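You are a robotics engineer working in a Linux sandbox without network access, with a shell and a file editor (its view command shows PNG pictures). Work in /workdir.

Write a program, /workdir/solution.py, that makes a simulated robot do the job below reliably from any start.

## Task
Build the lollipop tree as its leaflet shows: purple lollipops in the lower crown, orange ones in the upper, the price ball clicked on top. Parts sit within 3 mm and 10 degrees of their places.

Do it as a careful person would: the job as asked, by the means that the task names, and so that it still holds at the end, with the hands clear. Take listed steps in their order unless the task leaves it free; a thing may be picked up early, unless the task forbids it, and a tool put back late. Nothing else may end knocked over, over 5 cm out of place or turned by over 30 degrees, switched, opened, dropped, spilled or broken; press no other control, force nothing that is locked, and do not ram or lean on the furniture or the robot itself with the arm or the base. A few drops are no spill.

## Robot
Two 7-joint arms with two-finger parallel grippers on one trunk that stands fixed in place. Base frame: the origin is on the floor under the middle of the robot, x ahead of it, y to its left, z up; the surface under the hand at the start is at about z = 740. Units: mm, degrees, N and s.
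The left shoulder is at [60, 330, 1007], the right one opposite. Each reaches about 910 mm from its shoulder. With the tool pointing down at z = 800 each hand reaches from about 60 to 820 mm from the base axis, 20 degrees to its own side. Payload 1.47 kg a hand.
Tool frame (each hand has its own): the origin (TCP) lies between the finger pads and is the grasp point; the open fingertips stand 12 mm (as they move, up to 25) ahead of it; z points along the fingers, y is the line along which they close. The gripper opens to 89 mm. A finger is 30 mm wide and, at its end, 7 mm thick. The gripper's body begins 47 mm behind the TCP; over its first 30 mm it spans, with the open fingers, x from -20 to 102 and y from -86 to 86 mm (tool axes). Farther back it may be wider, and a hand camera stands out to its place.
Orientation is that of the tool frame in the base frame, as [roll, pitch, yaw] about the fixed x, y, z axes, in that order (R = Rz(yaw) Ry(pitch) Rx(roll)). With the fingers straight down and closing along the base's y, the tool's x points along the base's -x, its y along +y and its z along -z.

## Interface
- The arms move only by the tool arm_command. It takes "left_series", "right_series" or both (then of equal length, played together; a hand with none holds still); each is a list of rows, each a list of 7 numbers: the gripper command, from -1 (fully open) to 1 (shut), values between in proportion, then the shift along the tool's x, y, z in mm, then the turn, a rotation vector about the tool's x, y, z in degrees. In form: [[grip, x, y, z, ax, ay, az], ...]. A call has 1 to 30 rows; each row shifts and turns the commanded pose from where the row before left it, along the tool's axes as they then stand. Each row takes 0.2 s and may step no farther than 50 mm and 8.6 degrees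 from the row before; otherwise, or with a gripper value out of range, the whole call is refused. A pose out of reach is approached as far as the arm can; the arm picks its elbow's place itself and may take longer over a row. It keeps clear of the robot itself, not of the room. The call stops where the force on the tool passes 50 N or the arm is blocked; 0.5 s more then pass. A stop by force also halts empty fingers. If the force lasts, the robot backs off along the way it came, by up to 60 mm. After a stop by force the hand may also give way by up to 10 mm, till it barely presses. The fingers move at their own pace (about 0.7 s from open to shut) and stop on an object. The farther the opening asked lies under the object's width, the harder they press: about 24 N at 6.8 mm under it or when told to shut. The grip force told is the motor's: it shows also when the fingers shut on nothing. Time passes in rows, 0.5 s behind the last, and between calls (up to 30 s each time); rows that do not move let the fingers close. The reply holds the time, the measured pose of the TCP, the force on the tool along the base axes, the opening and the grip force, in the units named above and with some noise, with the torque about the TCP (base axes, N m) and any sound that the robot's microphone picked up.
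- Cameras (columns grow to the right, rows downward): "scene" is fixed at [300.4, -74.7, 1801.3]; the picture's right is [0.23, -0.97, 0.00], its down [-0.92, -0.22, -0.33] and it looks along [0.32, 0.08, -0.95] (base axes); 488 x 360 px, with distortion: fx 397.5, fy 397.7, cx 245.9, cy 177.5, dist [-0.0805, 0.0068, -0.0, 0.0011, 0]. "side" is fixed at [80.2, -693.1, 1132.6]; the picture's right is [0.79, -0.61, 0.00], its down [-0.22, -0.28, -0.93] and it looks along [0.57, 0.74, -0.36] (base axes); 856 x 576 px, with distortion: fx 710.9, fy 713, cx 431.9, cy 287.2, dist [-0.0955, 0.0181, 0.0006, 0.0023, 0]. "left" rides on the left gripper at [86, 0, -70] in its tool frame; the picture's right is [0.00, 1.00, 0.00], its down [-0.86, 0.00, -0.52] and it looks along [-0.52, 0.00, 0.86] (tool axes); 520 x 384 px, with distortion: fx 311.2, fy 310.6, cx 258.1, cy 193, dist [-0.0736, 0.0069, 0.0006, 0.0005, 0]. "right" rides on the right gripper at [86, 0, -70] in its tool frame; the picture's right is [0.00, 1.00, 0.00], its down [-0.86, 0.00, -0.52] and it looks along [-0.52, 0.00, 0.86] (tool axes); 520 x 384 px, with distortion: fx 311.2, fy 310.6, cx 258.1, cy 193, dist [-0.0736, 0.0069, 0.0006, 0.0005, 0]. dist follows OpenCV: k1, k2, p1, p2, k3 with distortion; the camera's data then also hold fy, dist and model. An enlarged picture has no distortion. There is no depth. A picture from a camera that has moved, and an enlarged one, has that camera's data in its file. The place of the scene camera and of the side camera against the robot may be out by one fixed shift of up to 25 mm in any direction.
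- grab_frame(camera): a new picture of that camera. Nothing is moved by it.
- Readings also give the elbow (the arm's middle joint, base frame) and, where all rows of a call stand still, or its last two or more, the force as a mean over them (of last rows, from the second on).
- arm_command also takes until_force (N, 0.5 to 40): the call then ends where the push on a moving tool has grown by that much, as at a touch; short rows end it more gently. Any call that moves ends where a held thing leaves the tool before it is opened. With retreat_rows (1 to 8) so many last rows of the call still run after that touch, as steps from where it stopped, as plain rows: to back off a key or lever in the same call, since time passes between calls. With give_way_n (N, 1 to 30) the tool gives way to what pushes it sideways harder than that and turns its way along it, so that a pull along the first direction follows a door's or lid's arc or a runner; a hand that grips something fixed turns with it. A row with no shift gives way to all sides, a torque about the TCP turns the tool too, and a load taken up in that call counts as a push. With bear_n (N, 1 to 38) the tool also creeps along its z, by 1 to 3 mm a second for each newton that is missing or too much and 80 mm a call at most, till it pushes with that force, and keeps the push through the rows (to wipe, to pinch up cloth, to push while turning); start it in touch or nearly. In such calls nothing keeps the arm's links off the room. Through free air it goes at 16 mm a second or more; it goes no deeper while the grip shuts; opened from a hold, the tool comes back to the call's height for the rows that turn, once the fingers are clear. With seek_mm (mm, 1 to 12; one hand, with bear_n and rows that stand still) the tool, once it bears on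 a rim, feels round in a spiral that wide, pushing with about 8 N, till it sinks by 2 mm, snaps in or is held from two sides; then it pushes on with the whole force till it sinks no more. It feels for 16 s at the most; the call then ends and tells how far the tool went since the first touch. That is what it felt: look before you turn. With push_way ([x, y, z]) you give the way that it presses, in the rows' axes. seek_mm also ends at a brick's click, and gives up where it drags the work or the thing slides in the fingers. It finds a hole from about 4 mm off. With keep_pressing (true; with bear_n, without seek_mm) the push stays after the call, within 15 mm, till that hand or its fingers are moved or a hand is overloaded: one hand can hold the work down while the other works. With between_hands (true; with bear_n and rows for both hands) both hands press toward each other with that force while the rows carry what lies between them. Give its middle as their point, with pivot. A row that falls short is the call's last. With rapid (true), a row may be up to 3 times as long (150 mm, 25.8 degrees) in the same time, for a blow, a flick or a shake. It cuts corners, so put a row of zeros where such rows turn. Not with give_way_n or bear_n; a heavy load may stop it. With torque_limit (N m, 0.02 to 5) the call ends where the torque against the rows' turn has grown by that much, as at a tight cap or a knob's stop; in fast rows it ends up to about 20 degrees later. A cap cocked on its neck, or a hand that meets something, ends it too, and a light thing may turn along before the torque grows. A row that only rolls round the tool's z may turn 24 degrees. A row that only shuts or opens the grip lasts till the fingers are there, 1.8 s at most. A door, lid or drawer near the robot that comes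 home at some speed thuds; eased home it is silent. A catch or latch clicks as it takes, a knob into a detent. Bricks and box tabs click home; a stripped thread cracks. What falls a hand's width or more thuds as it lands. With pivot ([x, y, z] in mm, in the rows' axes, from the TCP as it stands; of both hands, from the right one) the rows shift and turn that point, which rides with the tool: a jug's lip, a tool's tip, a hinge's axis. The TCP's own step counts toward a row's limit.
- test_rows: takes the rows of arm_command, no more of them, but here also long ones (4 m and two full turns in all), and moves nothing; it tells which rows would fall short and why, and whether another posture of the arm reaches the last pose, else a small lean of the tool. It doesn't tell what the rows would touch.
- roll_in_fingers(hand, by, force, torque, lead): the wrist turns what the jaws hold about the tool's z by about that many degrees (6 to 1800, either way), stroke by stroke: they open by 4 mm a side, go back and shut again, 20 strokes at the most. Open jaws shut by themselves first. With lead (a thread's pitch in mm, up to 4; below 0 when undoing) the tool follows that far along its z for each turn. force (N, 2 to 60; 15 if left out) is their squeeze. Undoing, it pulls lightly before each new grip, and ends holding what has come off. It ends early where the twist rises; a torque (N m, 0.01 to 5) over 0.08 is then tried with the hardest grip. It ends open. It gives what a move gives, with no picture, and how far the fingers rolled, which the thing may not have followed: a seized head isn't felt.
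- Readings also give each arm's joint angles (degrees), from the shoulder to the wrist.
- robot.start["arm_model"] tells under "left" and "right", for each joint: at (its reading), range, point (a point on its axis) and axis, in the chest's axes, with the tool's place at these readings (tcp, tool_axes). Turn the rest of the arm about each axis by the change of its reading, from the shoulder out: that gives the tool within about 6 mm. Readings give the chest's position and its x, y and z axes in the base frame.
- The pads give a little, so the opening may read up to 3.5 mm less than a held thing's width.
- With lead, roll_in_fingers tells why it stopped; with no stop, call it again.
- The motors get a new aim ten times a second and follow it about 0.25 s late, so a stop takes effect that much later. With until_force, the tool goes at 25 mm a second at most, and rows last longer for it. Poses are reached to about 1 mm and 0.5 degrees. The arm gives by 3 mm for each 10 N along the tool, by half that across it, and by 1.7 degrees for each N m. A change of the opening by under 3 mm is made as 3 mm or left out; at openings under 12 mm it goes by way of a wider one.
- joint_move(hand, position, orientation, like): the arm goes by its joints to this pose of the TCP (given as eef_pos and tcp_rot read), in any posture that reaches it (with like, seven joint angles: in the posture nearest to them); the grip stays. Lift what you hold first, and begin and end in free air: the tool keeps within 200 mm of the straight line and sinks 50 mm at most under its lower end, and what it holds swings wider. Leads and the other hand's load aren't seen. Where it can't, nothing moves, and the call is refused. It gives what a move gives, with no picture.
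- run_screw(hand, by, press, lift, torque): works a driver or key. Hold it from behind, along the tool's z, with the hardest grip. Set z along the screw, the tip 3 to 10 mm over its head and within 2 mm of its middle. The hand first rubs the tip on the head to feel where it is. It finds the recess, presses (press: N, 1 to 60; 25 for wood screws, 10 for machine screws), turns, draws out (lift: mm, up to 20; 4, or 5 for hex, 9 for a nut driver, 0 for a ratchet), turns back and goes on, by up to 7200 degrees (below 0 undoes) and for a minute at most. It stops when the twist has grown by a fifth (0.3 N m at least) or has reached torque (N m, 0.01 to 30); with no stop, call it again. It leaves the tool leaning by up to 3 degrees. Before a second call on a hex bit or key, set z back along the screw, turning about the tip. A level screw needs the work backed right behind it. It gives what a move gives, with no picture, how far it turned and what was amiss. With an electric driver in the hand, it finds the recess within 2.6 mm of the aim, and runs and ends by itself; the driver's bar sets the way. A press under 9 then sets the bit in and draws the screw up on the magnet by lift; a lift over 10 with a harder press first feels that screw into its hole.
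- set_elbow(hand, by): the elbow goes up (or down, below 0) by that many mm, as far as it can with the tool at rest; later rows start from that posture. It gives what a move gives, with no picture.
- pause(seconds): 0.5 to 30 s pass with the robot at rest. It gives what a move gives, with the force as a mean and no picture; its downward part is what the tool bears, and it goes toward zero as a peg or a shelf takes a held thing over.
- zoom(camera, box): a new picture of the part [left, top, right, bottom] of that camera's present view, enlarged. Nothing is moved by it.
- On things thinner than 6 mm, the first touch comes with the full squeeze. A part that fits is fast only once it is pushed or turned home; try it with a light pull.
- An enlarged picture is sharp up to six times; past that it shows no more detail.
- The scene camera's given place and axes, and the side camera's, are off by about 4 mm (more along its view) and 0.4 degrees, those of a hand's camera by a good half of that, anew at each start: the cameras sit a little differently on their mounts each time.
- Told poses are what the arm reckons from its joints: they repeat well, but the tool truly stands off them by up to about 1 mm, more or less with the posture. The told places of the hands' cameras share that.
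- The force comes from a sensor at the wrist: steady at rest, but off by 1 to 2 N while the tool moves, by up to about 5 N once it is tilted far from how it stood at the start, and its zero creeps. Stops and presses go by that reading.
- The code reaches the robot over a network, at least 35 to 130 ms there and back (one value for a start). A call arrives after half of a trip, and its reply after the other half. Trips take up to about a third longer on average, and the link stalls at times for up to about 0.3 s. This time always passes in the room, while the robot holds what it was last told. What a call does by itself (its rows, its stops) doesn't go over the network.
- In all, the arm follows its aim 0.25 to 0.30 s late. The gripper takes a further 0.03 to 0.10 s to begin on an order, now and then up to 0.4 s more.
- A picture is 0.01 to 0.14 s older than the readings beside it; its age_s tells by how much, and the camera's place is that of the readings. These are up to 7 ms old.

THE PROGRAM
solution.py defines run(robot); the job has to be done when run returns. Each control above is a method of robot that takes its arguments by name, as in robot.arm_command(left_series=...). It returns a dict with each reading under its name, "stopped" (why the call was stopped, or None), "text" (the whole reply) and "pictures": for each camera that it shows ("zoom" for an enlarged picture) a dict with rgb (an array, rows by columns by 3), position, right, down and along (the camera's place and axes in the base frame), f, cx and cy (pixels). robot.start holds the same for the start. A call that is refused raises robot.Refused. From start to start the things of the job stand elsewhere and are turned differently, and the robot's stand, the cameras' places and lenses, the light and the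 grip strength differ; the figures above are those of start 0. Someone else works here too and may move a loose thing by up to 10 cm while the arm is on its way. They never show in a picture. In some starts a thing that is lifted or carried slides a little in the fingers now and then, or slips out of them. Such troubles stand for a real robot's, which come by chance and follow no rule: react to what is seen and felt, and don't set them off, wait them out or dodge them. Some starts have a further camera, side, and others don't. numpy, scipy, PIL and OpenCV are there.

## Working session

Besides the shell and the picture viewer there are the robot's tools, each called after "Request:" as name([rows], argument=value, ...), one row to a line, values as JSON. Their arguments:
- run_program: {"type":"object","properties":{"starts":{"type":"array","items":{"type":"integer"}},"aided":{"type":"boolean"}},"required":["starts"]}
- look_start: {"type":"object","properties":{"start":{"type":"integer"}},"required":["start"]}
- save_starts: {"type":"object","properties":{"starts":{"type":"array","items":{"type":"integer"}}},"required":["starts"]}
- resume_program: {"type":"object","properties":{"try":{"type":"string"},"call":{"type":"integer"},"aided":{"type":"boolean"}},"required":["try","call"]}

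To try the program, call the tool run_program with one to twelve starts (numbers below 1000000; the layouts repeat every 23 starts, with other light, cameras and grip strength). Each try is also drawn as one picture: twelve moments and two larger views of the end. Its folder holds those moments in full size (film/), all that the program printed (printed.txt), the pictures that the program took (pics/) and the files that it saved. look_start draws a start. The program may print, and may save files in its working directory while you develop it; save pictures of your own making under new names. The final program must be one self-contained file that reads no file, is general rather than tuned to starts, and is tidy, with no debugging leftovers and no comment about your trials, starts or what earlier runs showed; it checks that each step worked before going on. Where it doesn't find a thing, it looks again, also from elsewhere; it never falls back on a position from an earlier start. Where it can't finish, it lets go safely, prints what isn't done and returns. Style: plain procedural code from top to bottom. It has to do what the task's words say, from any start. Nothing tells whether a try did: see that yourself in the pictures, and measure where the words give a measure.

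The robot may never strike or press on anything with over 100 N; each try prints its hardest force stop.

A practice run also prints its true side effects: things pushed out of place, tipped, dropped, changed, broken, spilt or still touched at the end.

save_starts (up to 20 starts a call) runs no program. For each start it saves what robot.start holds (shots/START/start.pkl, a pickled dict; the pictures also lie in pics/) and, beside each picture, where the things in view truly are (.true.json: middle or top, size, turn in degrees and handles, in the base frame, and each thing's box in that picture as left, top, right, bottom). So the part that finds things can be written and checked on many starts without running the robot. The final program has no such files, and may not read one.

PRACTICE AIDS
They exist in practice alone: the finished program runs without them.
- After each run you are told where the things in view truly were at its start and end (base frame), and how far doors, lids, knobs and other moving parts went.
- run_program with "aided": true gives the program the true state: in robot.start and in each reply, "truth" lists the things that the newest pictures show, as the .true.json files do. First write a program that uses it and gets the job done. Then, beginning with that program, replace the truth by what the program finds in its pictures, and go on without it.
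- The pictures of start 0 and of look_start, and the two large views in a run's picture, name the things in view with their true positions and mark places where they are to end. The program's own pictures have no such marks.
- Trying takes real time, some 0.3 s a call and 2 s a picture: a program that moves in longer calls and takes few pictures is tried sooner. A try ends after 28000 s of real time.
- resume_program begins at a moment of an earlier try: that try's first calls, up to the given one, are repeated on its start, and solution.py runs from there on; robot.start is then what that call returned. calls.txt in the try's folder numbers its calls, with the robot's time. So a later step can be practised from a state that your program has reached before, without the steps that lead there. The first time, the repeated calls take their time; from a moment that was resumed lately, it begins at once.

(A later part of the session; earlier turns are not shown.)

```bash
cd /workdir && wc -l src/*.py && cat src/00_header.py src/10_geometry.py src/20_kinematics.py
```

```text
   34 src/00_header.py
   70 src/10_geometry.py
   68 src/20_kinematics.py
   86 src/30_solids.py
  136 src/35_shapes.py
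  119 src/40_pictures.py
  245 src/60_motion.py
  758 total
"""Builds the lollipop tree: wide crown, spacer, narrow crown, price ball, purple and orange lollipops.

The hand cameras find the room and the parts, whose outlines are fitted to the pictures. Each part
is gripped so that the same hold also reaches its seat; where no such hold exists, it is first laid
down somewhere handier. It is measured again in the fingers, put in by feel and checked by sight.
Units are mm, degrees and N; poses are 4 x 4 matrices in the base frame.
"""
import cv2
import numpy as np
from numpy.linalg import inv
from scipy import ndimage
from scipy.spatial.transform import Rotation

UP = np.array([0.0, 0.0, 1.0])
TABLE = 740.0
FULL_OPENING = 89.0
CAMERA_PLACE, CAMERA_PITCH = [85.5, 0.0, -70.5], 31.1

BASE_TOP, POST_SHOULDER, POST_TOP = 10.0, 135.0, 154.0
HUB_HEIGHT, SPACER_HEIGHT = 42.0, 30.0
HEAD_RADIUS, STICK_LENGTH, TUBE_DEPTH = 12.25, 82.8, 26.0
BALL_RADIUS, NECK_LENGTH = 17.85, 30.15
# The first tube's azimuth from a corner of the bore, its mouth's radius and height, and its lean.
TUBES = {"wide crown": (36.0, 45.1, 28.25, 35.0), "narrow crown": (0.0, 30.0, 31.4, 20.0)}
# Where the origin of each part sits on the post, over the stand's foot.
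SEAT_HEIGHT = {"wide crown": BASE_TOP, "spacer": BASE_TOP + HUB_HEIGHT,
               "narrow crown": BASE_TOP + HUB_HEIGHT + SPACER_HEIGHT, "price ball": 172.0}
CROWN_OF = {"purple lollipop": "wide crown", "orange lollipop": "narrow crown"}
STEPS = list(SEAT_HEIGHT) + ["purple lollipop"] * 5 + ["orange lollipop"] * 5

# The table's colour under white light; then each tone's hue, hue width and range of saturation.
TABLE_COLOUR = np.array([1.0, 0.97, 0.8])
HUES = {"orange": (31, 10, 0.64, 2), "yellow": (47, 9, 0.56, 2), "red": (2, 13, 0.48, 2),
        "purple": (295, 32, 0.3, 2), "blue": (215, 25, 0.33, 2), "wood": (30, 10, 0.33, 0.64)}


# ---------------------------------------------------------------- geometry

def unit(v):
    v = np.asarray(v, float)
    return v / np.maximum(np.linalg.norm(v, axis=-1, keepdims=True), 1e-12)


def length(v):
    return np.linalg.norm(v, axis=-1)


def wrap(angle, period=360.0):
    return (angle + period / 2) % period - period / 2


def shift(x, y, z):
    """Poses (4 x 4) that only translate; the arguments may be arrays."""
    p = np.stack(np.broadcast_arrays(x, y, z), -1)
    pose = np.tile(np.eye(4), p.shape[:-1] + (1, 1))
    pose[..., :3, 3] = p
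    return pose


def turn(axis, degrees):
    """Poses that only turn, about "x", "y" or "z"; the angle may be an array."""
    angle = np.radians(degrees)
    i, j = {"x": (1, 2), "y": (2, 0), "z": (0, 1)}[axis]
    pose = np.tile(np.eye(4), np.shape(angle) + (1, 1))
    pose[..., i, i] = pose[..., j, j] = np.cos(angle)
    pose[..., j, i] = np.sin(angle)
    pose[..., i, j] = -np.sin(angle)
    return pose


def frame(origin, z, x=None):
    """The pose at origin with that z axis and an x axis as near to x as can be."""
    z = unit(z)
    if x is None:
        x = np.where(np.abs(z[..., 2:]) > 0.9, [1.0, 0.0, 0.0], UP)
    y = unit(np.cross(z, x))
    pose = np.tile(np.eye(4), y.shape[:-1] + (1, 1))
    pose[..., :3, 0], pose[..., :3, 1], pose[..., :3, 2], pose[..., :3, 3] = np.cross(y, z), y, z, origin
    return pose


def small_move(six):
    """The pose for a shift (mm) and a rotation vector (degrees)."""
    pose = shift(*six[:3])
    pose[:3, :3] = Rotation.from_rotvec(six[3:], degrees=True).as_matrix()
    return pose


def place(pose, points):
    """Points (n x 3) given in a frame, or in each of many frames, in the parent's axes."""
    return np.asarray(points, float) @ np.swapaxes(pose[..., :3, :3], -1, -2) + pose[..., None, :3, 3]


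def spot(pose, x, y, z):
    return pose[..., :3, :3] @ np.array([x, y, z], float) + pose[..., :3, 3]


def angle_between(a, b):
    return np.degrees(np.arccos(np.clip(np.sum(unit(a) * unit(b), -1), -1, 1)))


def grid(*ranges):
    """All combinations of the ranges' values, as one flat array for each range."""
    return [g.ravel() for g in np.meshgrid(*[np.asarray(r, float) for r in ranges], indexing="ij")]


# ---------------------------------------------------------------- kinematics

def arm_links(start, hand):
    """An arm's link vectors at zero joint angles, where its axes lie along z and y in turn."""
    model = start["arm_model"][hand]
    carried, points, signs = np.eye(4), [], []
    for point, axis, angle in zip(model["point"], model["axis"], model["at"]):
        points.append(spot(carried, *point))
        signs.append(np.sign(np.sum(carried[:3, :3] @ axis)))
        back = small_move(np.r_[0, 0, 0, -angle * unit(axis)])
        carried = carried @ shift(*point) @ back @ inv(shift(*point))
    flat = np.array([1.0, 0.0, 1.0])
    return {"shoulder": points[0] + start["chest position"],
            "upper": (points[3] - points[0]) * flat,
            "fore": (points[5] - points[3]) * flat,
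            "hand": (spot(carried, *model["tcp"]) - points[5]) * flat,
            "signs": np.array(signs), "range": np.array(model["range"], float)}


def link_poses(arm, joints):
    """The frames of the elbow (before and after its joint), the wrist and the tool."""
    a = np.moveaxis(np.asarray(joints) * arm["signs"], -1, 0)
    upper = shift(*arm["shoulder"]) @ turn("z", a[0]) @ turn("y", a[1]) @ turn("z", a[2]) @ shift(*arm["upper"])
    fore = upper @ turn("y", a[3])
    wrist = fore @ shift(*arm["fore"]) @ turn("z", a[4]) @ turn("y", a[5])
    return upper, fore, wrist, wrist @ shift(*arm["hand"]) @ turn("z", a[6] + 180)


def postures(arm, tools):
    """Joint angles that reach the tool poses: (which pose, angles, awkwardness) for each found.

    The last joint is sampled; the other six follow in closed form.
    """
    def slope(x, z):
        return np.degrees(np.arctan2(x, z))

    upper, fore, hand = arm["upper"], arm["fore"], arm["hand"]
    which, a7 = grid(range(len(tools)), np.arange(-168, 169, 3))
    which = which.astype(int)
    sx, sy, sz = spot(inv(tools), *arm["shoulder"])[which].T
    c7, s7 = np.cos(np.radians(a7)), np.sin(np.radians(a7))
    reach = np.stack([c7 * sx - s7 * sy, s7 * sx + c7 * sy, -sz], -1) - hand
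    stretch = (length(reach) ** 2 - upper @ upper - fore @ fore) / (2 * length(upper) * length(fore))
    a4 = slope(*upper[::2]) - slope(*fore[::2]) + np.degrees(np.arccos(np.clip(stretch, -1, 1)))
    bend = np.radians(slope(*upper[::2]) - a4)
    vx, vz = fore[0] + length(upper) * np.sin(bend), fore[2] + length(upper) * np.cos(bend)
    good = (stretch < 0.96) & (stretch > -0.85) & (np.abs(reach[:, 1]) < 0.97 * np.abs(vx))
    which, a7, a4, vx, vz, reach = (np.concatenate([v[good]] * 2) for v in (which, a7, a4, vx, vz, reach))
    a5 = np.degrees(np.arcsin(-reach[:, 1] / vx))
    a5[good.sum():] = wrap(180 - a5[good.sum():])
    a6 = wrap(slope(vx * np.cos(np.radians(a5)), vz) - slope(reach[:, 0], reach[:, 2]))
    good = (np.abs(a5) < 135) & (a6 > 8) & (a6 < 160)
    which, a4, a5, a6, a7 = (v[good] for v in (which, a4, a5, a6, a7))
    wrist = tools[which] @ turn("z", -a7 - 180) @ shift(*-hand)
    elbow = wrist @ turn("y", -a6) @ turn("z", -a5) @ shift(*-fore) @ turn("y", -a4)
    a1, a3 = slope(elbow[:, 1, 2], elbow[:, 0, 2]), slope(elbow[:, 2, 1], -elbow[:, 2, 0])
    a2 = np.degrees(np.arccos(np.clip(elbow[:, 2, 2], -1, 1)))
    flip = np.abs(a1) + np.abs(a3) > 180
    a1, a2, a3 = wrap(a1 + 180 * flip), np.where(flip, -a2, a2), wrap(a3 + 180 * flip)
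    joints = np.stack([a1, a2, a3, a4, a5, a6, a7], -1) * arm["signs"]
    spare = np.minimum(joints - arm["range"][:, 0], arm["range"][:, 1] - joints).min(-1, initial=180)
    swivel = angle_between(elbow[:, :3, 1], np.cross(UP, wrist[:, :3, 3] - arm["shoulder"]))
    awkward = ((swivel / 45) ** 2 + (a5 / 110) ** 2 + (np.maximum(22 - spare, 0) / 14) ** 2
               + (np.maximum(62 - a4, 0) / 18) ** 2 + (np.maximum(a6 - 130, 0) / 20) ** 2)
    good = (spare > 6) & (swivel < 85)
    return which[good], joints[good], awkward[good]
```

```bash
cd /workdir && cat src/30_solids.py src/35_shapes.py src/40_pictures.py
```

```text
# ---------------------------------------------------------------- solids
# A solid is (pose, half sizes, rounding, is it round): a rounded box or a cylinder about z.

def box(pose, half, rounding=0.0):
    return pose, np.asarray(half, float) - rounding, rounding, False


def sphere(centre, radius):
    return box(shift(*centre), [radius] * 3, radius)


def rod(a, b, radius):
    a, b = np.asarray(a, float), np.asarray(b, float)
    return frame((a + b) / 2, b - a), np.array([radius, radius, length(b - a) / 2]), 0.0, True


def bar(a, b, half_x, half_y):
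    a, b = np.asarray(a, float), np.asarray(b, float)
    return box(frame((a + b) / 2, b - a, [1.0, 0, 0]), [half_x, half_y, length(b - a) / 2 + half_y])


def moved(pose, solids):
    return [(pose @ solid[0],) + solid[1:] for solid in solids]


def distance_to(solid, points):
    pose, half, rounding, is_round = solid
    local = np.abs((points - pose[:3, 3]) @ pose[:3, :3])
    if is_round:
        over = [np.hypot(local[..., 0], local[..., 1]) - half[0], local[..., 2] - half[2]]
    else:
        over = [local[..., k] - half[k] for k in range(3)]
    return np.sqrt(sum(np.maximum(o, 0) ** 2 for o in over)) + np.minimum(np.maximum.reduce(over), 0) - rounding


def gaps(solids, centres, radii, enough=45.0):
    """The gap between each sphere and the nearest solid, cut off at `enough`."""
    flat = centres.reshape(-1, 3)
    radii = np.broadcast_to(radii, centres.shape[:-1]).ravel()
    gap = np.full(len(flat), enough)
    low = flat[:, 2] - radii - enough
    for solid in solids:
        middle, extent = solid[0][:3, 3], np.abs(solid[0][:3, :3]) @ solid[1] + solid[2]
        near = np.flatnonzero(low < middle[2] + extent[2])
        for k in (1, 0):
            near = near[np.abs(flat[near, k] - middle[k]) < extent[k] + enough + radii[near]]
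        if len(near):
            gap[near] = np.minimum(gap[near], distance_to(solid, flat[near]) - radii[near])
    return gap.reshape(centres.shape[:-1])


def hidden(eye, points, solids, margin):
    """Which points have a solid, grown by margin, between them and the eye."""
    rays, far = unit(points - eye), length(points - eye)
    covered = np.zeros(len(points), bool)
    for solid in solids:
        size, middle = length(solid[1]) + solid[2] + abs(margin), solid[0][:3, 3] - eye
        along = rays @ middle
        near = np.flatnonzero(~covered & (middle @ middle - along ** 2 < size ** 2))
        if len(near):
            steps = np.clip(along[near, None] + np.linspace(-size, size, 17), 0, far[near, None])
            covered[near] = distance_to(solid, eye + steps[..., None] * rays[near, None]).min(1) < margin
    return covered


def tip_reach(opening):
    """How far the fingertips stand ahead of the TCP: the fingers swing on 55 mm links."""
    return np.sqrt(55.0 ** 2 - (opening / 2 - 9.0) ** 2) - 30.0


def finger_joints(opening):
    """The linkage of the finger on the tool's +y side: knuckle, inner root, outer corner, outer root."""
    corner = [0, np.interp(opening, [0, 25, 89], [46, 57, 80]), np.interp(opening, [0, 25, 89], [-42, -46, -66])]
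    return np.array([[0, opening / 2 + 11, tip_reach(opening) - 46], [0, 20, -76], corner, [0, 38, -85]])


def finger_solids(opening):
    tip, solids = tip_reach(opening), []
    for side in (1, -1):
        knuckle, inner, corner, outer = finger_joints(opening) * [1, side, 1]
        solids += [box(shift(0, side * (opening / 2 + 3.5), tip - 19.5), [16, 3.5, 19.5]),
                   box(shift(0, side * (opening / 2 + 9.5), tip - 25), [8, 3.5, 17]),
                   bar(knuckle, inner, 14.5, 7), bar(knuckle, corner, 10, 8), bar(corner, outer, 7, 8)]
    return solids + [box(shift(0, 0, -75), [27, 51, 28], 5)]


# ---------------------------------------------------------------- shapes of the things
# A thing's z axis points up when it is built in. Its shape holds: outlines (convex bodies by their
# corners, with a tone), solids, and for parts the rests (tilt and height of the origin as it lies),
# marks (points that show a tone), grips (frame on the gripped body's axis, width) and spheres.

def turned(profile, sides=36):
    """The corners of a body turned about z from (radius, height) pairs."""
    angles = np.arange(sides) * 2 * np.pi / sides
    return np.concatenate([np.c_[r * np.cos(angles), r * np.sin(angles), np.full(sides, z)] for r, z in profile])


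def beads(a, b, radius, count):
    """A row of spheres (x, y, z, radius) from a to b."""
    return np.c_[np.linspace(a, b, count), np.full(count, radius)]


def tube_frames(kind):
    """The frames at a crown's five mouths, with z pointing out of the tube."""
    azimuth, radius, height, lean = TUBES[kind]
    return turn("z", azimuth + 72 * np.arange(5)) @ shift(radius, 0, height) @ turn("y", lean)


def rest_poses(corners, downs):
    """The poses in which a body lies on the table with each of these directions of its own down."""
    poses = inv(frame([0, 0, 0], -unit(downs)))
    return shift(0, 0, TABLE - place(poses, corners)[..., 2].min(-1)) @ poses


def crown_shape(kind, tone):
    tubes = tube_frames(kind)
    bodies = [turned([(15, 0), (15, HUB_HEIGHT)])] + [place(t, turned([(6, 0), (6, -29.4)], 20)) for t in tubes]
    corners = np.concatenate(bodies)
    between = turn("z", TUBES[kind][0] + 36) @ turn("y", -np.arange(0, 181.0))
    downs = spot(between, 0, 0, -1)
    height = ((corners - [0, 0, 19]) @ downs.T).max(0)
    stable = np.flatnonzero(height == ndimage.minimum_filter1d(height, 25))
    spheres = np.concatenate([beads([0, 0, 9], [0, 0, 33], 16, 3)]
                             + [beads(spot(t, 0, 0, -26), spot(t, 0, 0, -3), 7, 4) for t in tubes])
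    return {"tone": tone, "outlines": [(body, tone) for body in bodies], "middle": [0, 0, 21],
            "solids": [rod([0, 0, 0], [0, 0, HUB_HEIGHT], 15)] + [rod(t[:3, 3], spot(t, 0, 0, -29.4), 6) for t in tubes],
            "rests": rest_poses(corners, downs[stable]), "spheres": spheres,
            "marks": np.concatenate([b[::3] * 0.85 + b.mean(0) * 0.15 for b in bodies]),
            "grips": [(shift(0, 0, HUB_HEIGHT - 3), 30.0)] + [(t @ shift(0, 0, -22), 12.0) for t in tubes]}


def spacer_shape():
    body = turned([(12.5, 0), (12.5, SPACER_HEIGHT)])
    return {"tone": "white", "middle": [0, 0, 15], "solids": [rod([0, 0, 0], [0, 0, SPACER_HEIGHT], 12.5)],
            "outlines": [(body, None), (turned([(10.9, SPACER_HEIGHT)], 5), None)],
            "rests": rest_poses(body, [[0, 0, -1], [1, 0, 0]]), "spheres": beads([0, 0, 8], [0, 0, 22], 14, 2),
            "marks": turned([(11, 29), (11, 20), (11, 10)], 12), "grips": [(shift(0, 0, 19), 25.0)]}


def ball_shape():
    latitudes = np.radians(np.linspace(-90, 90, 21))
    body = turned(BALL_RADIUS * np.c_[np.cos(latitudes), np.sin(latitudes)], 44)
    neck = turned([(9.55, -14), (9.55, -NECK_LENGTH)])
    return {"tone": "red", "middle": [0, 0, 0],
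            "outlines": [(body, "red"), (neck, "red"), (turned([(16.95, 6.2)]), None), (turned([(16.95, -6.2)]), None)],
            "solids": [sphere([0, 0, 0], BALL_RADIUS), rod([0, 0, -10], [0, 0, -NECK_LENGTH], 9.55)],
            "rests": rest_poses(np.r_[body, neck], [[0, 0, -1], [1, 0, -0.07]]),
            "spheres": np.array([[0, 0, 0, BALL_RADIUS], [0, 0, -22, 11]]), "grips": [(np.eye(4), 35.0)]}


def lollipop_shape(tone):
    latitudes = np.radians(np.linspace(0, 90, 9))
    cap = np.c_[HEAD_RADIUS * np.cos(latitudes), 3.6 + 8.55 * np.sin(latitudes)]
    head = turned(np.r_[cap, cap * [1, -1]], 40)
    stick = turned([(2, -21), (2, 0.5 - STICK_LENGTH), (1.4, -STICK_LENGTH)], 12)
    return {"tone": tone, "middle": [0, 0, 0], "outlines": [(head, tone), (stick, None)],
            "solids": [sphere([0, 0, 0], HEAD_RADIUS + 0.3), rod([0, 0, -10], [0, 0, -24.5], 4.5),
                       rod([0, 0, -24], [0, 0, -STICK_LENGTH], 2)],
            "rests": rest_poses(np.r_[head, stick], [[1, 0, -0.13]]),
            "spheres": np.r_[[[0, 0, 0, 12.7]], beads([0, 0, -16], [0, 0, 2 - STICK_LENGTH], 2.5, 14)],
            "grips": [(np.eye(4), 2 * HEAD_RADIUS), (shift(0, 0, -41), 4.0)]}


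def stand_shape():
    post = turned([(8.05, BASE_TOP), (8.05, POST_SHOULDER), (5.7, 141.7)], 5)
    pin = turned([(4, 141.7), (4, POST_TOP - 0.8), (3.2, POST_TOP)], 20)
    return {"tone": "black", "middle": [0, 0, 8],
            "outlines": [(turned([(66, 0), (66, 7.8)], 90), "grey"), (post, None), (pin, None)],
            "solids": [rod([0, 0, 0], [0, 0, 8], 66), rod([0, 0, 0], [0, 0, BASE_TOP], 63),
                       rod([0, 0, 0], [0, 0, 70], 7), rod([0, 0, 70], [0, 0, POST_SHOULDER], 7),
                       rod([0, 0, POST_SHOULDER], [0, 0, POST_TOP], 4)]}


def rack_shape():
    corners = np.transpose(grid([-130, 130], [-25, 25], [0, 32]))
    return {"tone": "wood", "middle": [0, 0, 16], "outlines": [(corners, "wood")],
            "solids": [box(shift(0, 0, 16), [130, 25, 16])]}


SHAPES = {"stand": stand_shape(), "rack": rack_shape(), "spacer": spacer_shape(), "price ball": ball_shape(),
          "wide crown": crown_shape("wide crown", "yellow"), "narrow crown": crown_shape("narrow crown", "blue"),
          "purple lollipop": lollipop_shape("purple"), "orange lollipop": lollipop_shape("orange")}

# Spheres round the hand (without its fingers), the upper arm, the forearm and the wrist.
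HAND_SPHERES = np.concatenate([
    beads([0, -32, -71], [0, 32, -71], 28, 3), beads([0, -25, -100], [0, 25, -100], 34, 2),
    beads([0, -14, -135], [0, 14, -135], 40, 2), beads([-44, 0, -108], [-44, 0, -93], 22, 2),
    beads([42, 0, -117], [76, 0, -97], 10, 4), [[92, 0, -81, 20]]])
ARM_SPHERES = [np.array([[-40, 0, -140, 80], [0, 0, 0, 95]]),
               np.array([[-55, 0, 80, 88], [-78, 0, 170, 55], [-78, 0, 255, 70], [-78, 0, 342, 80]]),
               np.array([[-70, 0, -10, 52], [-76, 0, 35, 46], [-76, 0, 75, 44]])]


def finger_spheres(opening):
    tip, face = tip_reach(opening), opening / 2
    knuckle, inner, corner, outer = finger_joints(opening)
    across = np.array([8.0, 0, 0])
    spheres = np.concatenate(
        [beads([-12, face + 3.5, z], [12, face + 3.5, z], 3.5, 5) for z in tip - np.array([3.5, 9, 15, 22, 29, 36])]
        + [beads([-14.5, face + y, tip - 0.5], [14.5, face + y, tip - 0.5], 0.5, 2) for y in (0.5, 6.5)]
        + [beads([x, face + 8.5, tip - 13], [x, face + 8.5, tip - 36], 4.7, 4) for x in (-3.5, 3.5)]
        + [beads(knuckle + x, (knuckle + inner) / 2 + x, 8.5, 3) for x in (across, -across)]
        + [beads(knuckle, corner, 10, 4)[1:], beads(corner, outer, 10, 4)[1:3]])
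    return np.r_[spheres, spheres * [1, -1, 1, 1]]


def moved_spheres(pose, spheres):
    return np.c_[place(pose, spheres[:, :3]), spheres[:, 3]]


def solids_of(things):
    return [solid for thing in things for solid in moved(thing["pose"], SHAPES[thing["kind"]]["solids"])]


def corners_of(kind, pose):
    return place(pose, np.concatenate([corners for corners, _ in SHAPES[kind]["outlines"]]))


def middle_of(thing):
    return spot(thing["pose"], *SHAPES[thing["kind"]]["middle"])


# ---------------------------------------------------------------- pictures

def ramp(value, start, end):
    return np.clip((value - start) / (end - start), 0, 1)


def tone_of(colours, tone):
    """How much each white-balanced colour (the table's red is 1) belongs to the tone, from 0 to 1."""
    colours = np.asarray(colours, np.float32)
    hsv = cv2.cvtColor(colours.reshape(1, -1, 3) + np.float32(0.02), cv2.COLOR_RGB2HSV).reshape(colours.shape)
    hue, saturation, value = hsv[..., 0], hsv[..., 1], hsv[..., 2]
    if tone in HUES:
        middle, width, least, most = HUES[tone]
        return (ramp(np.abs(wrap(hue - middle)), width * 1.2, width * 0.8) * ramp(value, 0.07, 0.14)
                * ramp(saturation, least - 0.07, least + 0.07) * ramp(saturation, most + 0.04, most - 0.04))
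    grey = ramp((colours[..., 2] + 0.02) / (colours[..., :2].mean(-1) + 0.02), 0.85, 0.93) * ramp(saturation, 0.4, 0.3)
    return grey * {"grey": 1.0, "white": ramp(value, 0.6, 0.85), "black": ramp(value, 0.85, 0.6)}[tone]


def make_view(arm, picture):
    told = np.eye(4)
    told[:3] = np.c_[picture["right"], picture["down"], picture["along"], picture["position"]]
    focal = picture["f"]
    image = (picture["rgb"] / arm["table colour"] * TABLE_COLOUR).astype(np.float32)
    return {"told": told, "camera": told @ arm["mount"], "image": cv2.GaussianBlur(image, (0, 0), 0.7),
            "lens": np.array([[focal, 0, picture["cx"]], [0, picture.get("fy", focal), picture["cy"]], [0, 0, 1]]),
            "distortion": np.array(picture.get("dist", np.zeros(5)), float),
            "fingers": moved(arm["tool"], finger_solids(arm["opening"]))}


def camera_in_tool():
    return shift(*CAMERA_PLACE) @ turn("y", -CAMERA_PITCH) @ turn("z", 90)


def look(cell, arm, points=None, border=8.0):
    """A picture from the hand's camera: whole, or enlarged to the points and a border (mm) round them."""
    robot, hand = cell["robot"], arm["name"]
    if points is not None:
        whole = dict(make_view(arm, robot.start["pictures"][hand]), camera=arm["tool"] @ camera_in_tool())
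        size = np.array(whole["image"].shape[1::-1])
        pixels = np.clip(project(whole, points), 0, size)
        pad = border * whole["lens"][0, 0] / length(points - whole["camera"][:3, 3]).mean()
        share = max(np.max((np.ptp(pixels, axis=0) + 2 * pad) / size), 1 / 6)
        if share < 0.85:
            corner = np.clip((pixels.min(0) + pixels.max(0) - share * size) / 2, 0, (1 - share) * size)
            reply = robot.zoom(camera=hand, box=[int(v) for v in np.r_[corner, corner + share * size]])
            return make_view(arm, reply["pictures"]["zoom"])
    return make_view(arm, robot.grab_frame(camera=hand)["pictures"][hand])


def project(view, points):
    local = (np.asarray(points, float) - view["camera"][:3, 3]) @ view["camera"][:3, :3]
    depth = np.maximum(local[..., 2], 1e-3)
    x, y = np.clip(local[..., 0] / depth, -1.6, 1.6), np.clip(local[..., 1] / depth, -1.6, 1.6)
    k1, k2, p1, p2, k3 = view["distortion"]
    r2 = x * x + y * y
    radial = 1 + r2 * (k1 + r2 * (k2 + r2 * k3))
    x, y = x * radial + 2 * p1 * x * y + p2 * (r2 + 2 * x * x), y * radial + p1 * (r2 + 2 * y * y) + 2 * p2 * x * y
    lens = view["lens"]
    return np.stack([lens[0, 2] + lens[0, 0] * x, lens[1, 2] + lens[1, 1] * y], -1)


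def rays_of(view, pixels):
    flat = cv2.undistortPoints(np.asarray(pixels, float).reshape(-1, 1, 2), view["lens"], view["distortion"])
    return unit(np.c_[flat[:, 0], np.ones(len(flat))] @ view["camera"][:3, :3].T)


def in_picture(view, points, border=2):
    pixels = project(view, points)
    return np.all((pixels >= border) & (pixels <= np.array(view["image"].shape[1::-1]) - 1 - border), -1)


def sample(view, points, image=None):
    """The picture's values where the points show."""
    image = view["image"] if image is None else image
    pixels = project(view, points).astype(np.float32).reshape(-1, 2)
    count = len(pixels)
    pixels = np.concatenate([pixels, np.zeros((512 - count % 512, 2), np.float32)]).reshape(-1, 512, 2)
    values = cv2.remap(image, pixels, None, cv2.INTER_LINEAR, borderMode=cv2.BORDER_REPLICATE)
    return values.reshape((-1,) + image.shape[2:])[:count].reshape(np.shape(points)[:-1] + image.shape[2:])


def outline(view, corners, spacing):
    """Points along a convex body's outline as the view sees it, and the outward normals there."""
    eye = view["camera"][:3, 3]
    local = place(inv(frame(eye, corners.mean(0) - eye)), corners)
    flat = local[:, :2] / np.maximum(local[:, 2:], 1) * local[:, 2].mean()
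    hull = cv2.convexHull(flat.astype(np.float32), clockwise=False, returnPoints=False)[:, 0]
    hull = np.append(hull, hull[0])
    run = np.r_[0, np.cumsum(length(np.diff(flat[hull], axis=0)) + 1e-9)]
    at = np.arange(spacing / 2, run[-1], spacing)
    side = np.searchsorted(run, at) - 1
    share = ((at - run[side]) / np.diff(run)[side])[:, None]
    first, second = corners[hull[side]], corners[hull[side + 1]]
    points = first + share * (second - first)
    return points, unit(np.cross(second - first, points - eye))


def edge_offsets(view, points, normals, tone, reach):
    """How far outward along each normal the picture's edge lies (mm), and how clear it is (0 to 1)."""
    pixel = length(points - view["camera"][:3, 3]) / view["lens"][0, 0]
    step = np.maximum(reach / 9, 0.8 * pixel)
    index = np.arange(-12, 13)
    colours = sample(view, points[:, None] + (step[:, None] * index)[..., None] * normals[:, None])
    light = (colours - 0.55 * colours.mean(-1, keepdims=True)) / (colours.mean((1, 2), keepdims=True) + 0.1)
    change = length(light[:, 4:-2] - light[:, 2:-4])
    peak = (change[:, 1:-1] >= change[:, :-2]) & (change[:, 1:-1] > change[:, 2:])
    clear = peak * ramp(change[:, 1:-1], 0.015, 0.06) * (0.5 + 0.5 * ramp(change[:, 1:-1], 0.04, 0.3))
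    if tone:
        inside = tone_of(colours, tone)
        clear = clear * np.clip(inside[:, 1:-7] - inside[:, 7:-1], 0, 1) * ramp(change[:, 1:-1], 0, 0.2)
    distance = step[:, None] * index[4:-4]
    best = np.argmax(clear / (1 + (distance / np.maximum(reach, 2 * pixel)[:, None]) ** 2), 1)
    rows = np.arange(len(points))
    before, top, after = (change[rows, best + k] for k in range(3))
    between = np.clip((after - before) / np.maximum(2 * (2 * top - before - after), 1e-6), -0.5, 0.5)
    return distance[rows, best] + between * step, clear[rows, best], pixel
```

```bash
cd /workdir && cat src/60_motion.py; echo ------; tail -n 90 solution.py
```

```text
# ---------------------------------------------------------------- moving the arms
# `cell` holds all that is known: the robot, its arms, the room's solids, the stand and the parts.
# A step that can't go on raises RuntimeError; the main loop then clears the hands and tries anew.

def take_readings(cell, reply):
    for hand, arm in cell["arms"].items():
        if hand + "_eef_pos" in reply:
            arm["tool"] = shift(*reply[hand + "_eef_pos"])
            arm["tool"][:3, :3] = Rotation.from_euler("xyz", reply[hand + "_tcp_rot"], degrees=True).as_matrix()
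            arm["joints"] = np.array(reply[hand + "_joint angles"])
            arm["opening"] = reply[hand + "_gripper_width"]
            arm["force"] = np.array(reply[hand + "_contact_force"])


def other_arm(cell, arm):
    return next(other for other in cell["arms"].values() if other is not arm)


def loose_parts(cell):
    held = [arm["load"] for arm in cell["arms"].values()]
    return [part for part in cell["parts"] if not part["seated"] and not any(part is load for load in held)]


def tree_things(cell):
    return [thing for thing in [cell["stand"]] if thing] + [part for part in cell["parts"] if part["seated"]]


def arm_solids(arm, joints):
    links = zip(link_poses(arm, joints), ARM_SPHERES + [np.r_[HAND_SPHERES, [[0, 0, -20, 60]]]])
    return [sphere(ball[:3], ball[3]) for pose, spheres in links for ball in moved_spheres(pose, spheres)]


def obstacles(cell, but=None):
    things = [thing for thing in tree_things(cell) + loose_parts(cell) if thing is not but]
    return cell["room"] + cell["clutter"] + solids_of(things)


def least_gap(solids, poses, spheres):
    return gaps(solids, place(poses, spheres[:, :3]), spheres[:, 3]).min(-1)


def hand_gap(solids, tools, opening):
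    """The free room round the hand at each tool pose; its body counts as 4 mm larger than it is."""
    return least_gap(solids, tools, np.r_[finger_spheres(opening), HAND_SPHERES + [0, 0, 0, 4]])


def links_gap(solids, arm, joints):
    return np.min([least_gap(solids, *link) for link in zip(link_poses(arm, joints), ARM_SPHERES)], 0)


def nearest_posture(arm, tool, joints, within=360.0):
    _, options, awkward = postures(arm, tool[None])
    change = options - joints
    change[:, 0], change[:, 2] = change[:, 0] + change[:, 2], change[:, 2] / 3
    usable = np.flatnonzero(np.abs(change).max(1, initial=0) < within)
    return options[usable[np.argmin((length(change) / 30 + awkward)[usable])]] if len(usable) else None


def way_is_clear(arm, solids, start, end, margin):
    """Whether a joint move keeps its margin; close to its ends it may be as tight as they are."""
    joints = np.linspace(start, end, int(np.abs(end - start).max() / 1.5) + 8)
    tools = link_poses(arm, joints)[3]
    path = tools[:, :3, 3]
    stray = length(path - np.linspace(path[0], path[-1], len(path))).max()
    if stray > 185 or path[:, 2].min() < min(path[0, 2], path[-1, 2]) - 40:
        return False
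    rooms = [hand_gap(solids, tools, arm["opening"]), links_gap(solids, arm, joints) + 10]
    if arm["load"]:
        rooms.append(least_gap(solids, tools @ arm["hold"], SHAPES[arm["load"]["kind"]]["spheres"]))
    run = np.r_[0, np.cumsum(length(np.diff(place(tools, [[0, 0, 60], CAMERA_PLACE]), axis=0)).max(1))]
    for room in rooms:
        needed = np.minimum(room[0] - 1.5 + 0.08 * run, room[-1] - 1.5 + 0.08 * (run[-1] - run))
        if np.any(room < np.minimum(needed, margin)):
            return False
    return True


def stopovers(arm, joints):
    """Postures above the given one and drawn in toward the shoulder."""
    tool = link_poses(arm, joints)[3]
    inward = unit((arm["shoulder"] - tool[:3, 3]) * [1, 1, 0])
    steps = [UP * up + inward * back for up, back in ((50, 10), (120, 35), (210, 70), (110, 150), (300, 150), (200, -60))]
    found = [nearest_posture(arm, shift(*step) @ tool, joints, 75) for step in steps + [-70 * tool[:3, 2]]]
    return [posture for posture in found if posture is not None]


def find_route(cell, arm, goal):
    """The quickest clear chain of postures to the goal, or None."""
    other = other_arm(cell, arm)
    solids = obstacles(cell) + arm_solids(other, other["joints"])
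    start = arm["joints"]
    if way_is_clear(arm, solids, start, goal, 22):
        return [goal]
    nodes = [start, goal] + [p for joints in (start, goal, (start + goal) / 2) for p in stopovers(arm, joints)]
    nodes += [np.r_[arm["home"][:6], joints[6]] for joints in (start, goal)]
    for margin in (22, 10, 3):
        queue, reached = [(0.0, [0])], set()
        while queue:
            queue.sort(key=lambda entry: -entry[0])
            cost, chain = queue.pop()
            last = chain[-1]
            if last in reached or (last and not way_is_clear(arm, solids, nodes[chain[-2]], nodes[last], margin)):
                continue
            if last == 1:
                return [nodes[k] for k in chain[1:]]
            reached.add(last)
            for k in set(range(len(nodes))) - reached:
                detour = sum(sign * np.abs(a - b).max() for sign, a, b in
                             ((1, nodes[last], nodes[k]), (1, nodes[k], goal), (-1, nodes[last], goal)))
                queue.append((cost + detour + 35 * (k != 1), chain + [k]))
    return None


def check_load(arm, reply):
    if arm["load"] and arm["opening"] < arm["held width"] - max(2.5, 0.3 * arm["held width"]):
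        part, arm["load"] = arm["load"], None
        part["pose"], part["lost"] = arm["tool"] @ arm["hold"], True
        raise RuntimeError("the %s slipped out of the fingers" % part["kind"])
    return reply


def travel(cell, arm, goal):
    """Takes the arm by its joints to a posture, round whatever is in the way."""
    for _ in range(3):
        if np.abs(goal - arm["joints"]).max() < 1.5:
            return
        route = find_route(cell, arm, goal)
        if route is None:
            break
        for joints in route:
            tool = link_poses(arm, joints)[3]
            angles = Rotation.from_matrix(tool[:3, :3]).as_euler("xyz", degrees=True)
            try:
                reply = cell["robot"].joint_move(hand=arm["name"], position=tool[:3, 3].tolist(),
                                                 orientation=angles.tolist(), like=joints.tolist())
            except cell["robot"].Refused as refusal:
                raise RuntimeError("a move was refused: %s" % refusal)
            take_readings(cell, reply)
            arm["aim"] = arm["tool"] if reply["stopped"] else tool
            if check_load(arm, reply)["stopped"]:
                raise RuntimeError(reply["stopped"])
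            if joints is not route[-1] and np.abs(arm["joints"] - joints).max() > 20:
                break
        else:
            return
    raise RuntimeError("the %s arm finds no clear way" % arm["name"])


def rows_between(start, end, grip, step):
    """Rows for a straight move in steps of at most that many mm."""
    spin = Rotation.from_matrix(start[:3, :3].T @ end[:3, :3]).as_rotvec(degrees=True)
    way = start[:3, :3].T @ (end[:3, 3] - start[:3, 3])
    count = int(max(1, np.ceil(length(way) / step), np.ceil(length(spin) / min(step, 8))))
    return [[grip] + (Rotation.from_rotvec(-spin * k / count, degrees=True).apply(way) / count).tolist()
            + (spin / count).tolist() for k in range(count)]


def glide(cell, arm, legs, **options):
    """Moves the tool in straight lines through (pose, mm a row) legs and returns the last reply."""
    rows, start = [], arm["aim"]
    for end, step in legs:
        rows += rows_between(start, end, arm["grip"], step)
        start = end
    for first in range(0, len(rows), 30):
        reply = cell["robot"].arm_command(**{arm["name"] + "_series": rows[first:first + 30]}, **options)
        take_readings(cell, reply)
        if reply["stopped"]:
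            break
    arm["aim"] = arm["tool"] if reply["stopped"] else start
    return check_load(arm, reply)


def grip_command(opening):
    return float(np.clip(1 - 2 * opening / FULL_OPENING, -1, 1))


def set_opening(cell, arm, opening):
    if abs(grip_command(opening) - arm["grip"]) > 0.02:
        arm["grip"] = grip_command(opening)
        glide(cell, arm, [(arm["aim"], 1)])


def best_postures(cell, arm, paths, costs, solids):
    """Yields (cost, path number, posture at its first pose), the cheapest first.

    A path is a few tool poses close together, which the arm has to reach in like postures.
    """
    if not len(paths):
        return
    other = other_arm(cell, arm)
    parked = arm_solids(other, other["home"])
    which, options, awkward = postures(arm, paths[:, 0])
    total, tries = np.asarray(costs)[which] + awkward, np.zeros(len(paths), int)
    for k in np.argsort(total):
        path = paths[which[k]]
        tries[which[k]] += 1
        if tries[which[k]] not in (1, 2, 5, 6, 11, 12):
            continue
        chain = [options[k]]
        for tool in path[1:]:
            chain.append(None if chain[-1] is None else nearest_posture(arm, tool, chain[-1], 40))
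        if chain[-1] is None or hand_gap(parked, path, 50).min() < 30:
            tries[which[k]] = 99
        elif links_gap(solids + parked, arm, np.array(chain)).min() > 12:
            tries[which[k]] = 99
            yield total[k], which[k], options[k]


def go_to_any(cell, arm, tools, costs):
    """Takes the arm to the cheapest tool pose that stands well clear; returns its number, or None."""
    solids = obstacles(cell)
    clear = np.flatnonzero(hand_gap(solids, tools, arm["opening"]) > 22)
    if arm["load"]:
        spheres = SHAPES[arm["load"]["kind"]]["spheres"]
        clear = clear[least_gap(solids, tools[clear] @ arm["hold"], spheres) > 22]
    options = best_postures(cell, arm, tools[clear, None], np.asarray(costs)[clear], solids)
    for _, (_, number, joints) in zip(range(4), options):
        if find_route(cell, arm, joints):
            arm["parked"] = False
            travel(cell, arm, joints)
            return clear[number]
    return None


def hand_pose(yaw, tilt, roll=0.0):
    """A tool turn: fingers down and the camera toward yaw, then tipped so that the camera rises."""
    return turn("z", yaw) @ turn("y", -np.asarray(tilt)) @ turn("x", 180 + np.asarray(roll))


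def choose_home(cell, arm):
    """A resting posture, high and drawn in, turned away from the other arm as far as the room lets it."""
    for yaw in np.sign(arm["shoulder"][1]) * np.array([40, 25, 12, 0] if len(cell["room"]) > 1 else [0]):
        tool = shift(*arm["shoulder"]) @ turn("z", yaw) @ shift(285, 0, 110) @ hand_pose(0, 25)
        _, options, awkward = postures(arm, tool[None])
        arm["home"] = options[np.argmin(awkward)]
        if min(links_gap(cell["room"], arm, arm["home"]), hand_gap(cell["room"], tool, FULL_OPENING)) > 40:
            return


def park(cell, arm):
    if not arm["parked"]:
        travel(cell, arm, arm["home"])
        arm["parked"] = True
------
        if tries[which[k]] not in (1, 2, 5, 6, 11, 12):
            continue
        chain = [options[k]]
        for tool in path[1:]:
            chain.append(None if chain[-1] is None else nearest_posture(arm, tool, chain[-1], 40))
        if chain[-1] is None or hand_gap(parked, path, 50).min() < 30:
            tries[which[k]] = 99
        elif links_gap(solids + parked, arm, np.array(chain)).min() > 12:
            tries[which[k]] = 99
            yield total[k], which[k], options[k]


def go_to_any(cell, arm, tools, costs):
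    """Takes the arm to the cheapest tool pose that stands well clear; returns its number, or None."""
    solids = obstacles(cell)
    clear = np.flatnonzero(hand_gap(solids, tools, arm["opening"]) > 22)
    if arm["load"]:
        spheres = SHAPES[arm["load"]["kind"]]["spheres"]
        clear = clear[least_gap(solids, tools[clear] @ arm["hold"], spheres) > 22]
    options = best_postures(cell, arm, tools[clear, None], np.asarray(costs)[clear], solids)
    for _, (_, number, joints) in zip(range(4), options):
        if find_route(cell, arm, joints):
            arm["parked"] = False
            travel(cell, arm, joints)
            return clear[number]
    return None


def hand_pose(yaw, tilt, roll=0.0):
    """A tool turn: fingers down and the camera toward yaw, then tipped so that the camera rises."""
    return turn("z", yaw) @ turn("y", -np.asarray(tilt)) @ turn("x", 180 + np.asarray(roll))


def choose_home(cell, arm):
    """A resting posture, high and drawn in, turned away from the other arm as far as the room lets it."""
    for yaw in np.sign(arm["shoulder"][1]) * np.array([40, 25, 12, 0] if len(cell["room"]) > 1 else [0]):
        tool = shift(*arm["shoulder"]) @ turn("z", yaw) @ shift(285, 0, 110) @ hand_pose(0, 25)
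        _, options, awkward = postures(arm, tool[None])
        arm["home"] = options[np.argmin(awkward)]
        if min(links_gap(cell["room"], arm, arm["home"]), hand_gap(cell["room"], tool, FULL_OPENING)) > 40:
            return


def park(cell, arm):
    if not arm["parked"]:
        travel(cell, arm, arm["home"])
        arm["parked"] = True
import pickle
def camera_tools(eye,target,yaws):
    a=np.radians(yaws);back=-np.c_[np.cos(a),np.sin(a),0*a]
    return frame(eye,np.tile(np.asarray(target,float)-eye,(len(a),1)),back)@turn('z',-90)@inv(camera_in_tool())
def run(robot):
    cell={'robot':robot,'arms':{},'room':[box(shift(700,0,TABLE-50),[520,2000,50])],'clutter':[],'parts':[],'stand':None}
    for h in('left','right'):
        cell['arms'][h]=dict(arm_links(robot.start,h),name=h,mount=np.eye(4),grip=-1.,load=None,parked=False)
        cell['arms'][h]['table colour']=np.array([140,128,100.])
    take_readings(cell,robot.start)
    for a in cell['arms'].values(): a['aim']=a['tool'];choose_home(cell,a)
    rec=[];truth={}
    mv=make_view
    def note(r):
        for t in r.get('truth') or []: truth[(t['name'],tuple(t['centre']))]=t
    note(robot.start)
    def lk(label,a,pts=None):
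        global make_view
        last=[]
        def mv2(arm,p): last.append(p);return mv(arm,p)
        make_view=mv2;v=look(cell,a,pts);make_view=mv
        rec.append((label,a['name'],last[-1],a['tool'],a['opening']));return v
    for a in cell['arms'].values():
        set_opening(cell,a,0);park(cell,a)
    note(robot.grab_frame(camera='scene'))
    st=[t for t in truth.values() if 'stand' in t['name']][0]
    cell['stand']={'kind':'stand','pose':shift(*st['centre'][:2],740)}
    for a in cell['arms'].values():
        s=np.sign(a['shoulder'][1]);done=set()
        for k,(eye,tg) in enumerate([([440,s*300,1250],[440,s*300,740]),([640,s*230,1250],[730,s*290,740])]):
            print(go_to_any(cell,a,camera_tools(eye,tg,[0]),[0]),a['joints'])
            v=lk(('survey',k),a)
            for key,t in truth.items():
                P=np.array([t['centre']])
                if ('lollipop'==t['name'] or t['name'].split()[-1] in('crown','spacer','ball')) and in_picture(v,P,20)[0] and (P[0,0]>560)==k and P[0,1]*s>-40:
                    lk(('part',t),a,P+np.r_[np.eye(3),-np.eye(3)][[0,1,3,4]]*(max(t['size'])*(.9 if 'lol' in t['name'] else .6)))
        S=cell['stand']['pose'][:3,3];az=np.degrees(np.arctan2(*(S-a['shoulder'])[1::-1]))
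        for sg in(1,-1):
            off=np.arange(60,20,-5)
            print(go_to_any(cell,a,camera_tools(S+[0,0,320],S,az+sg*off),(60-off)/15),a['joints'])
            lk(('stand',st),a,corners_of('stand',cell['stand']['pose']));lk(('post',st),a,S+[[0,0,150]])
        park(cell,a)
    pickle.dump((rec,list(truth.values())),open('rec.pkl','wb'))
```

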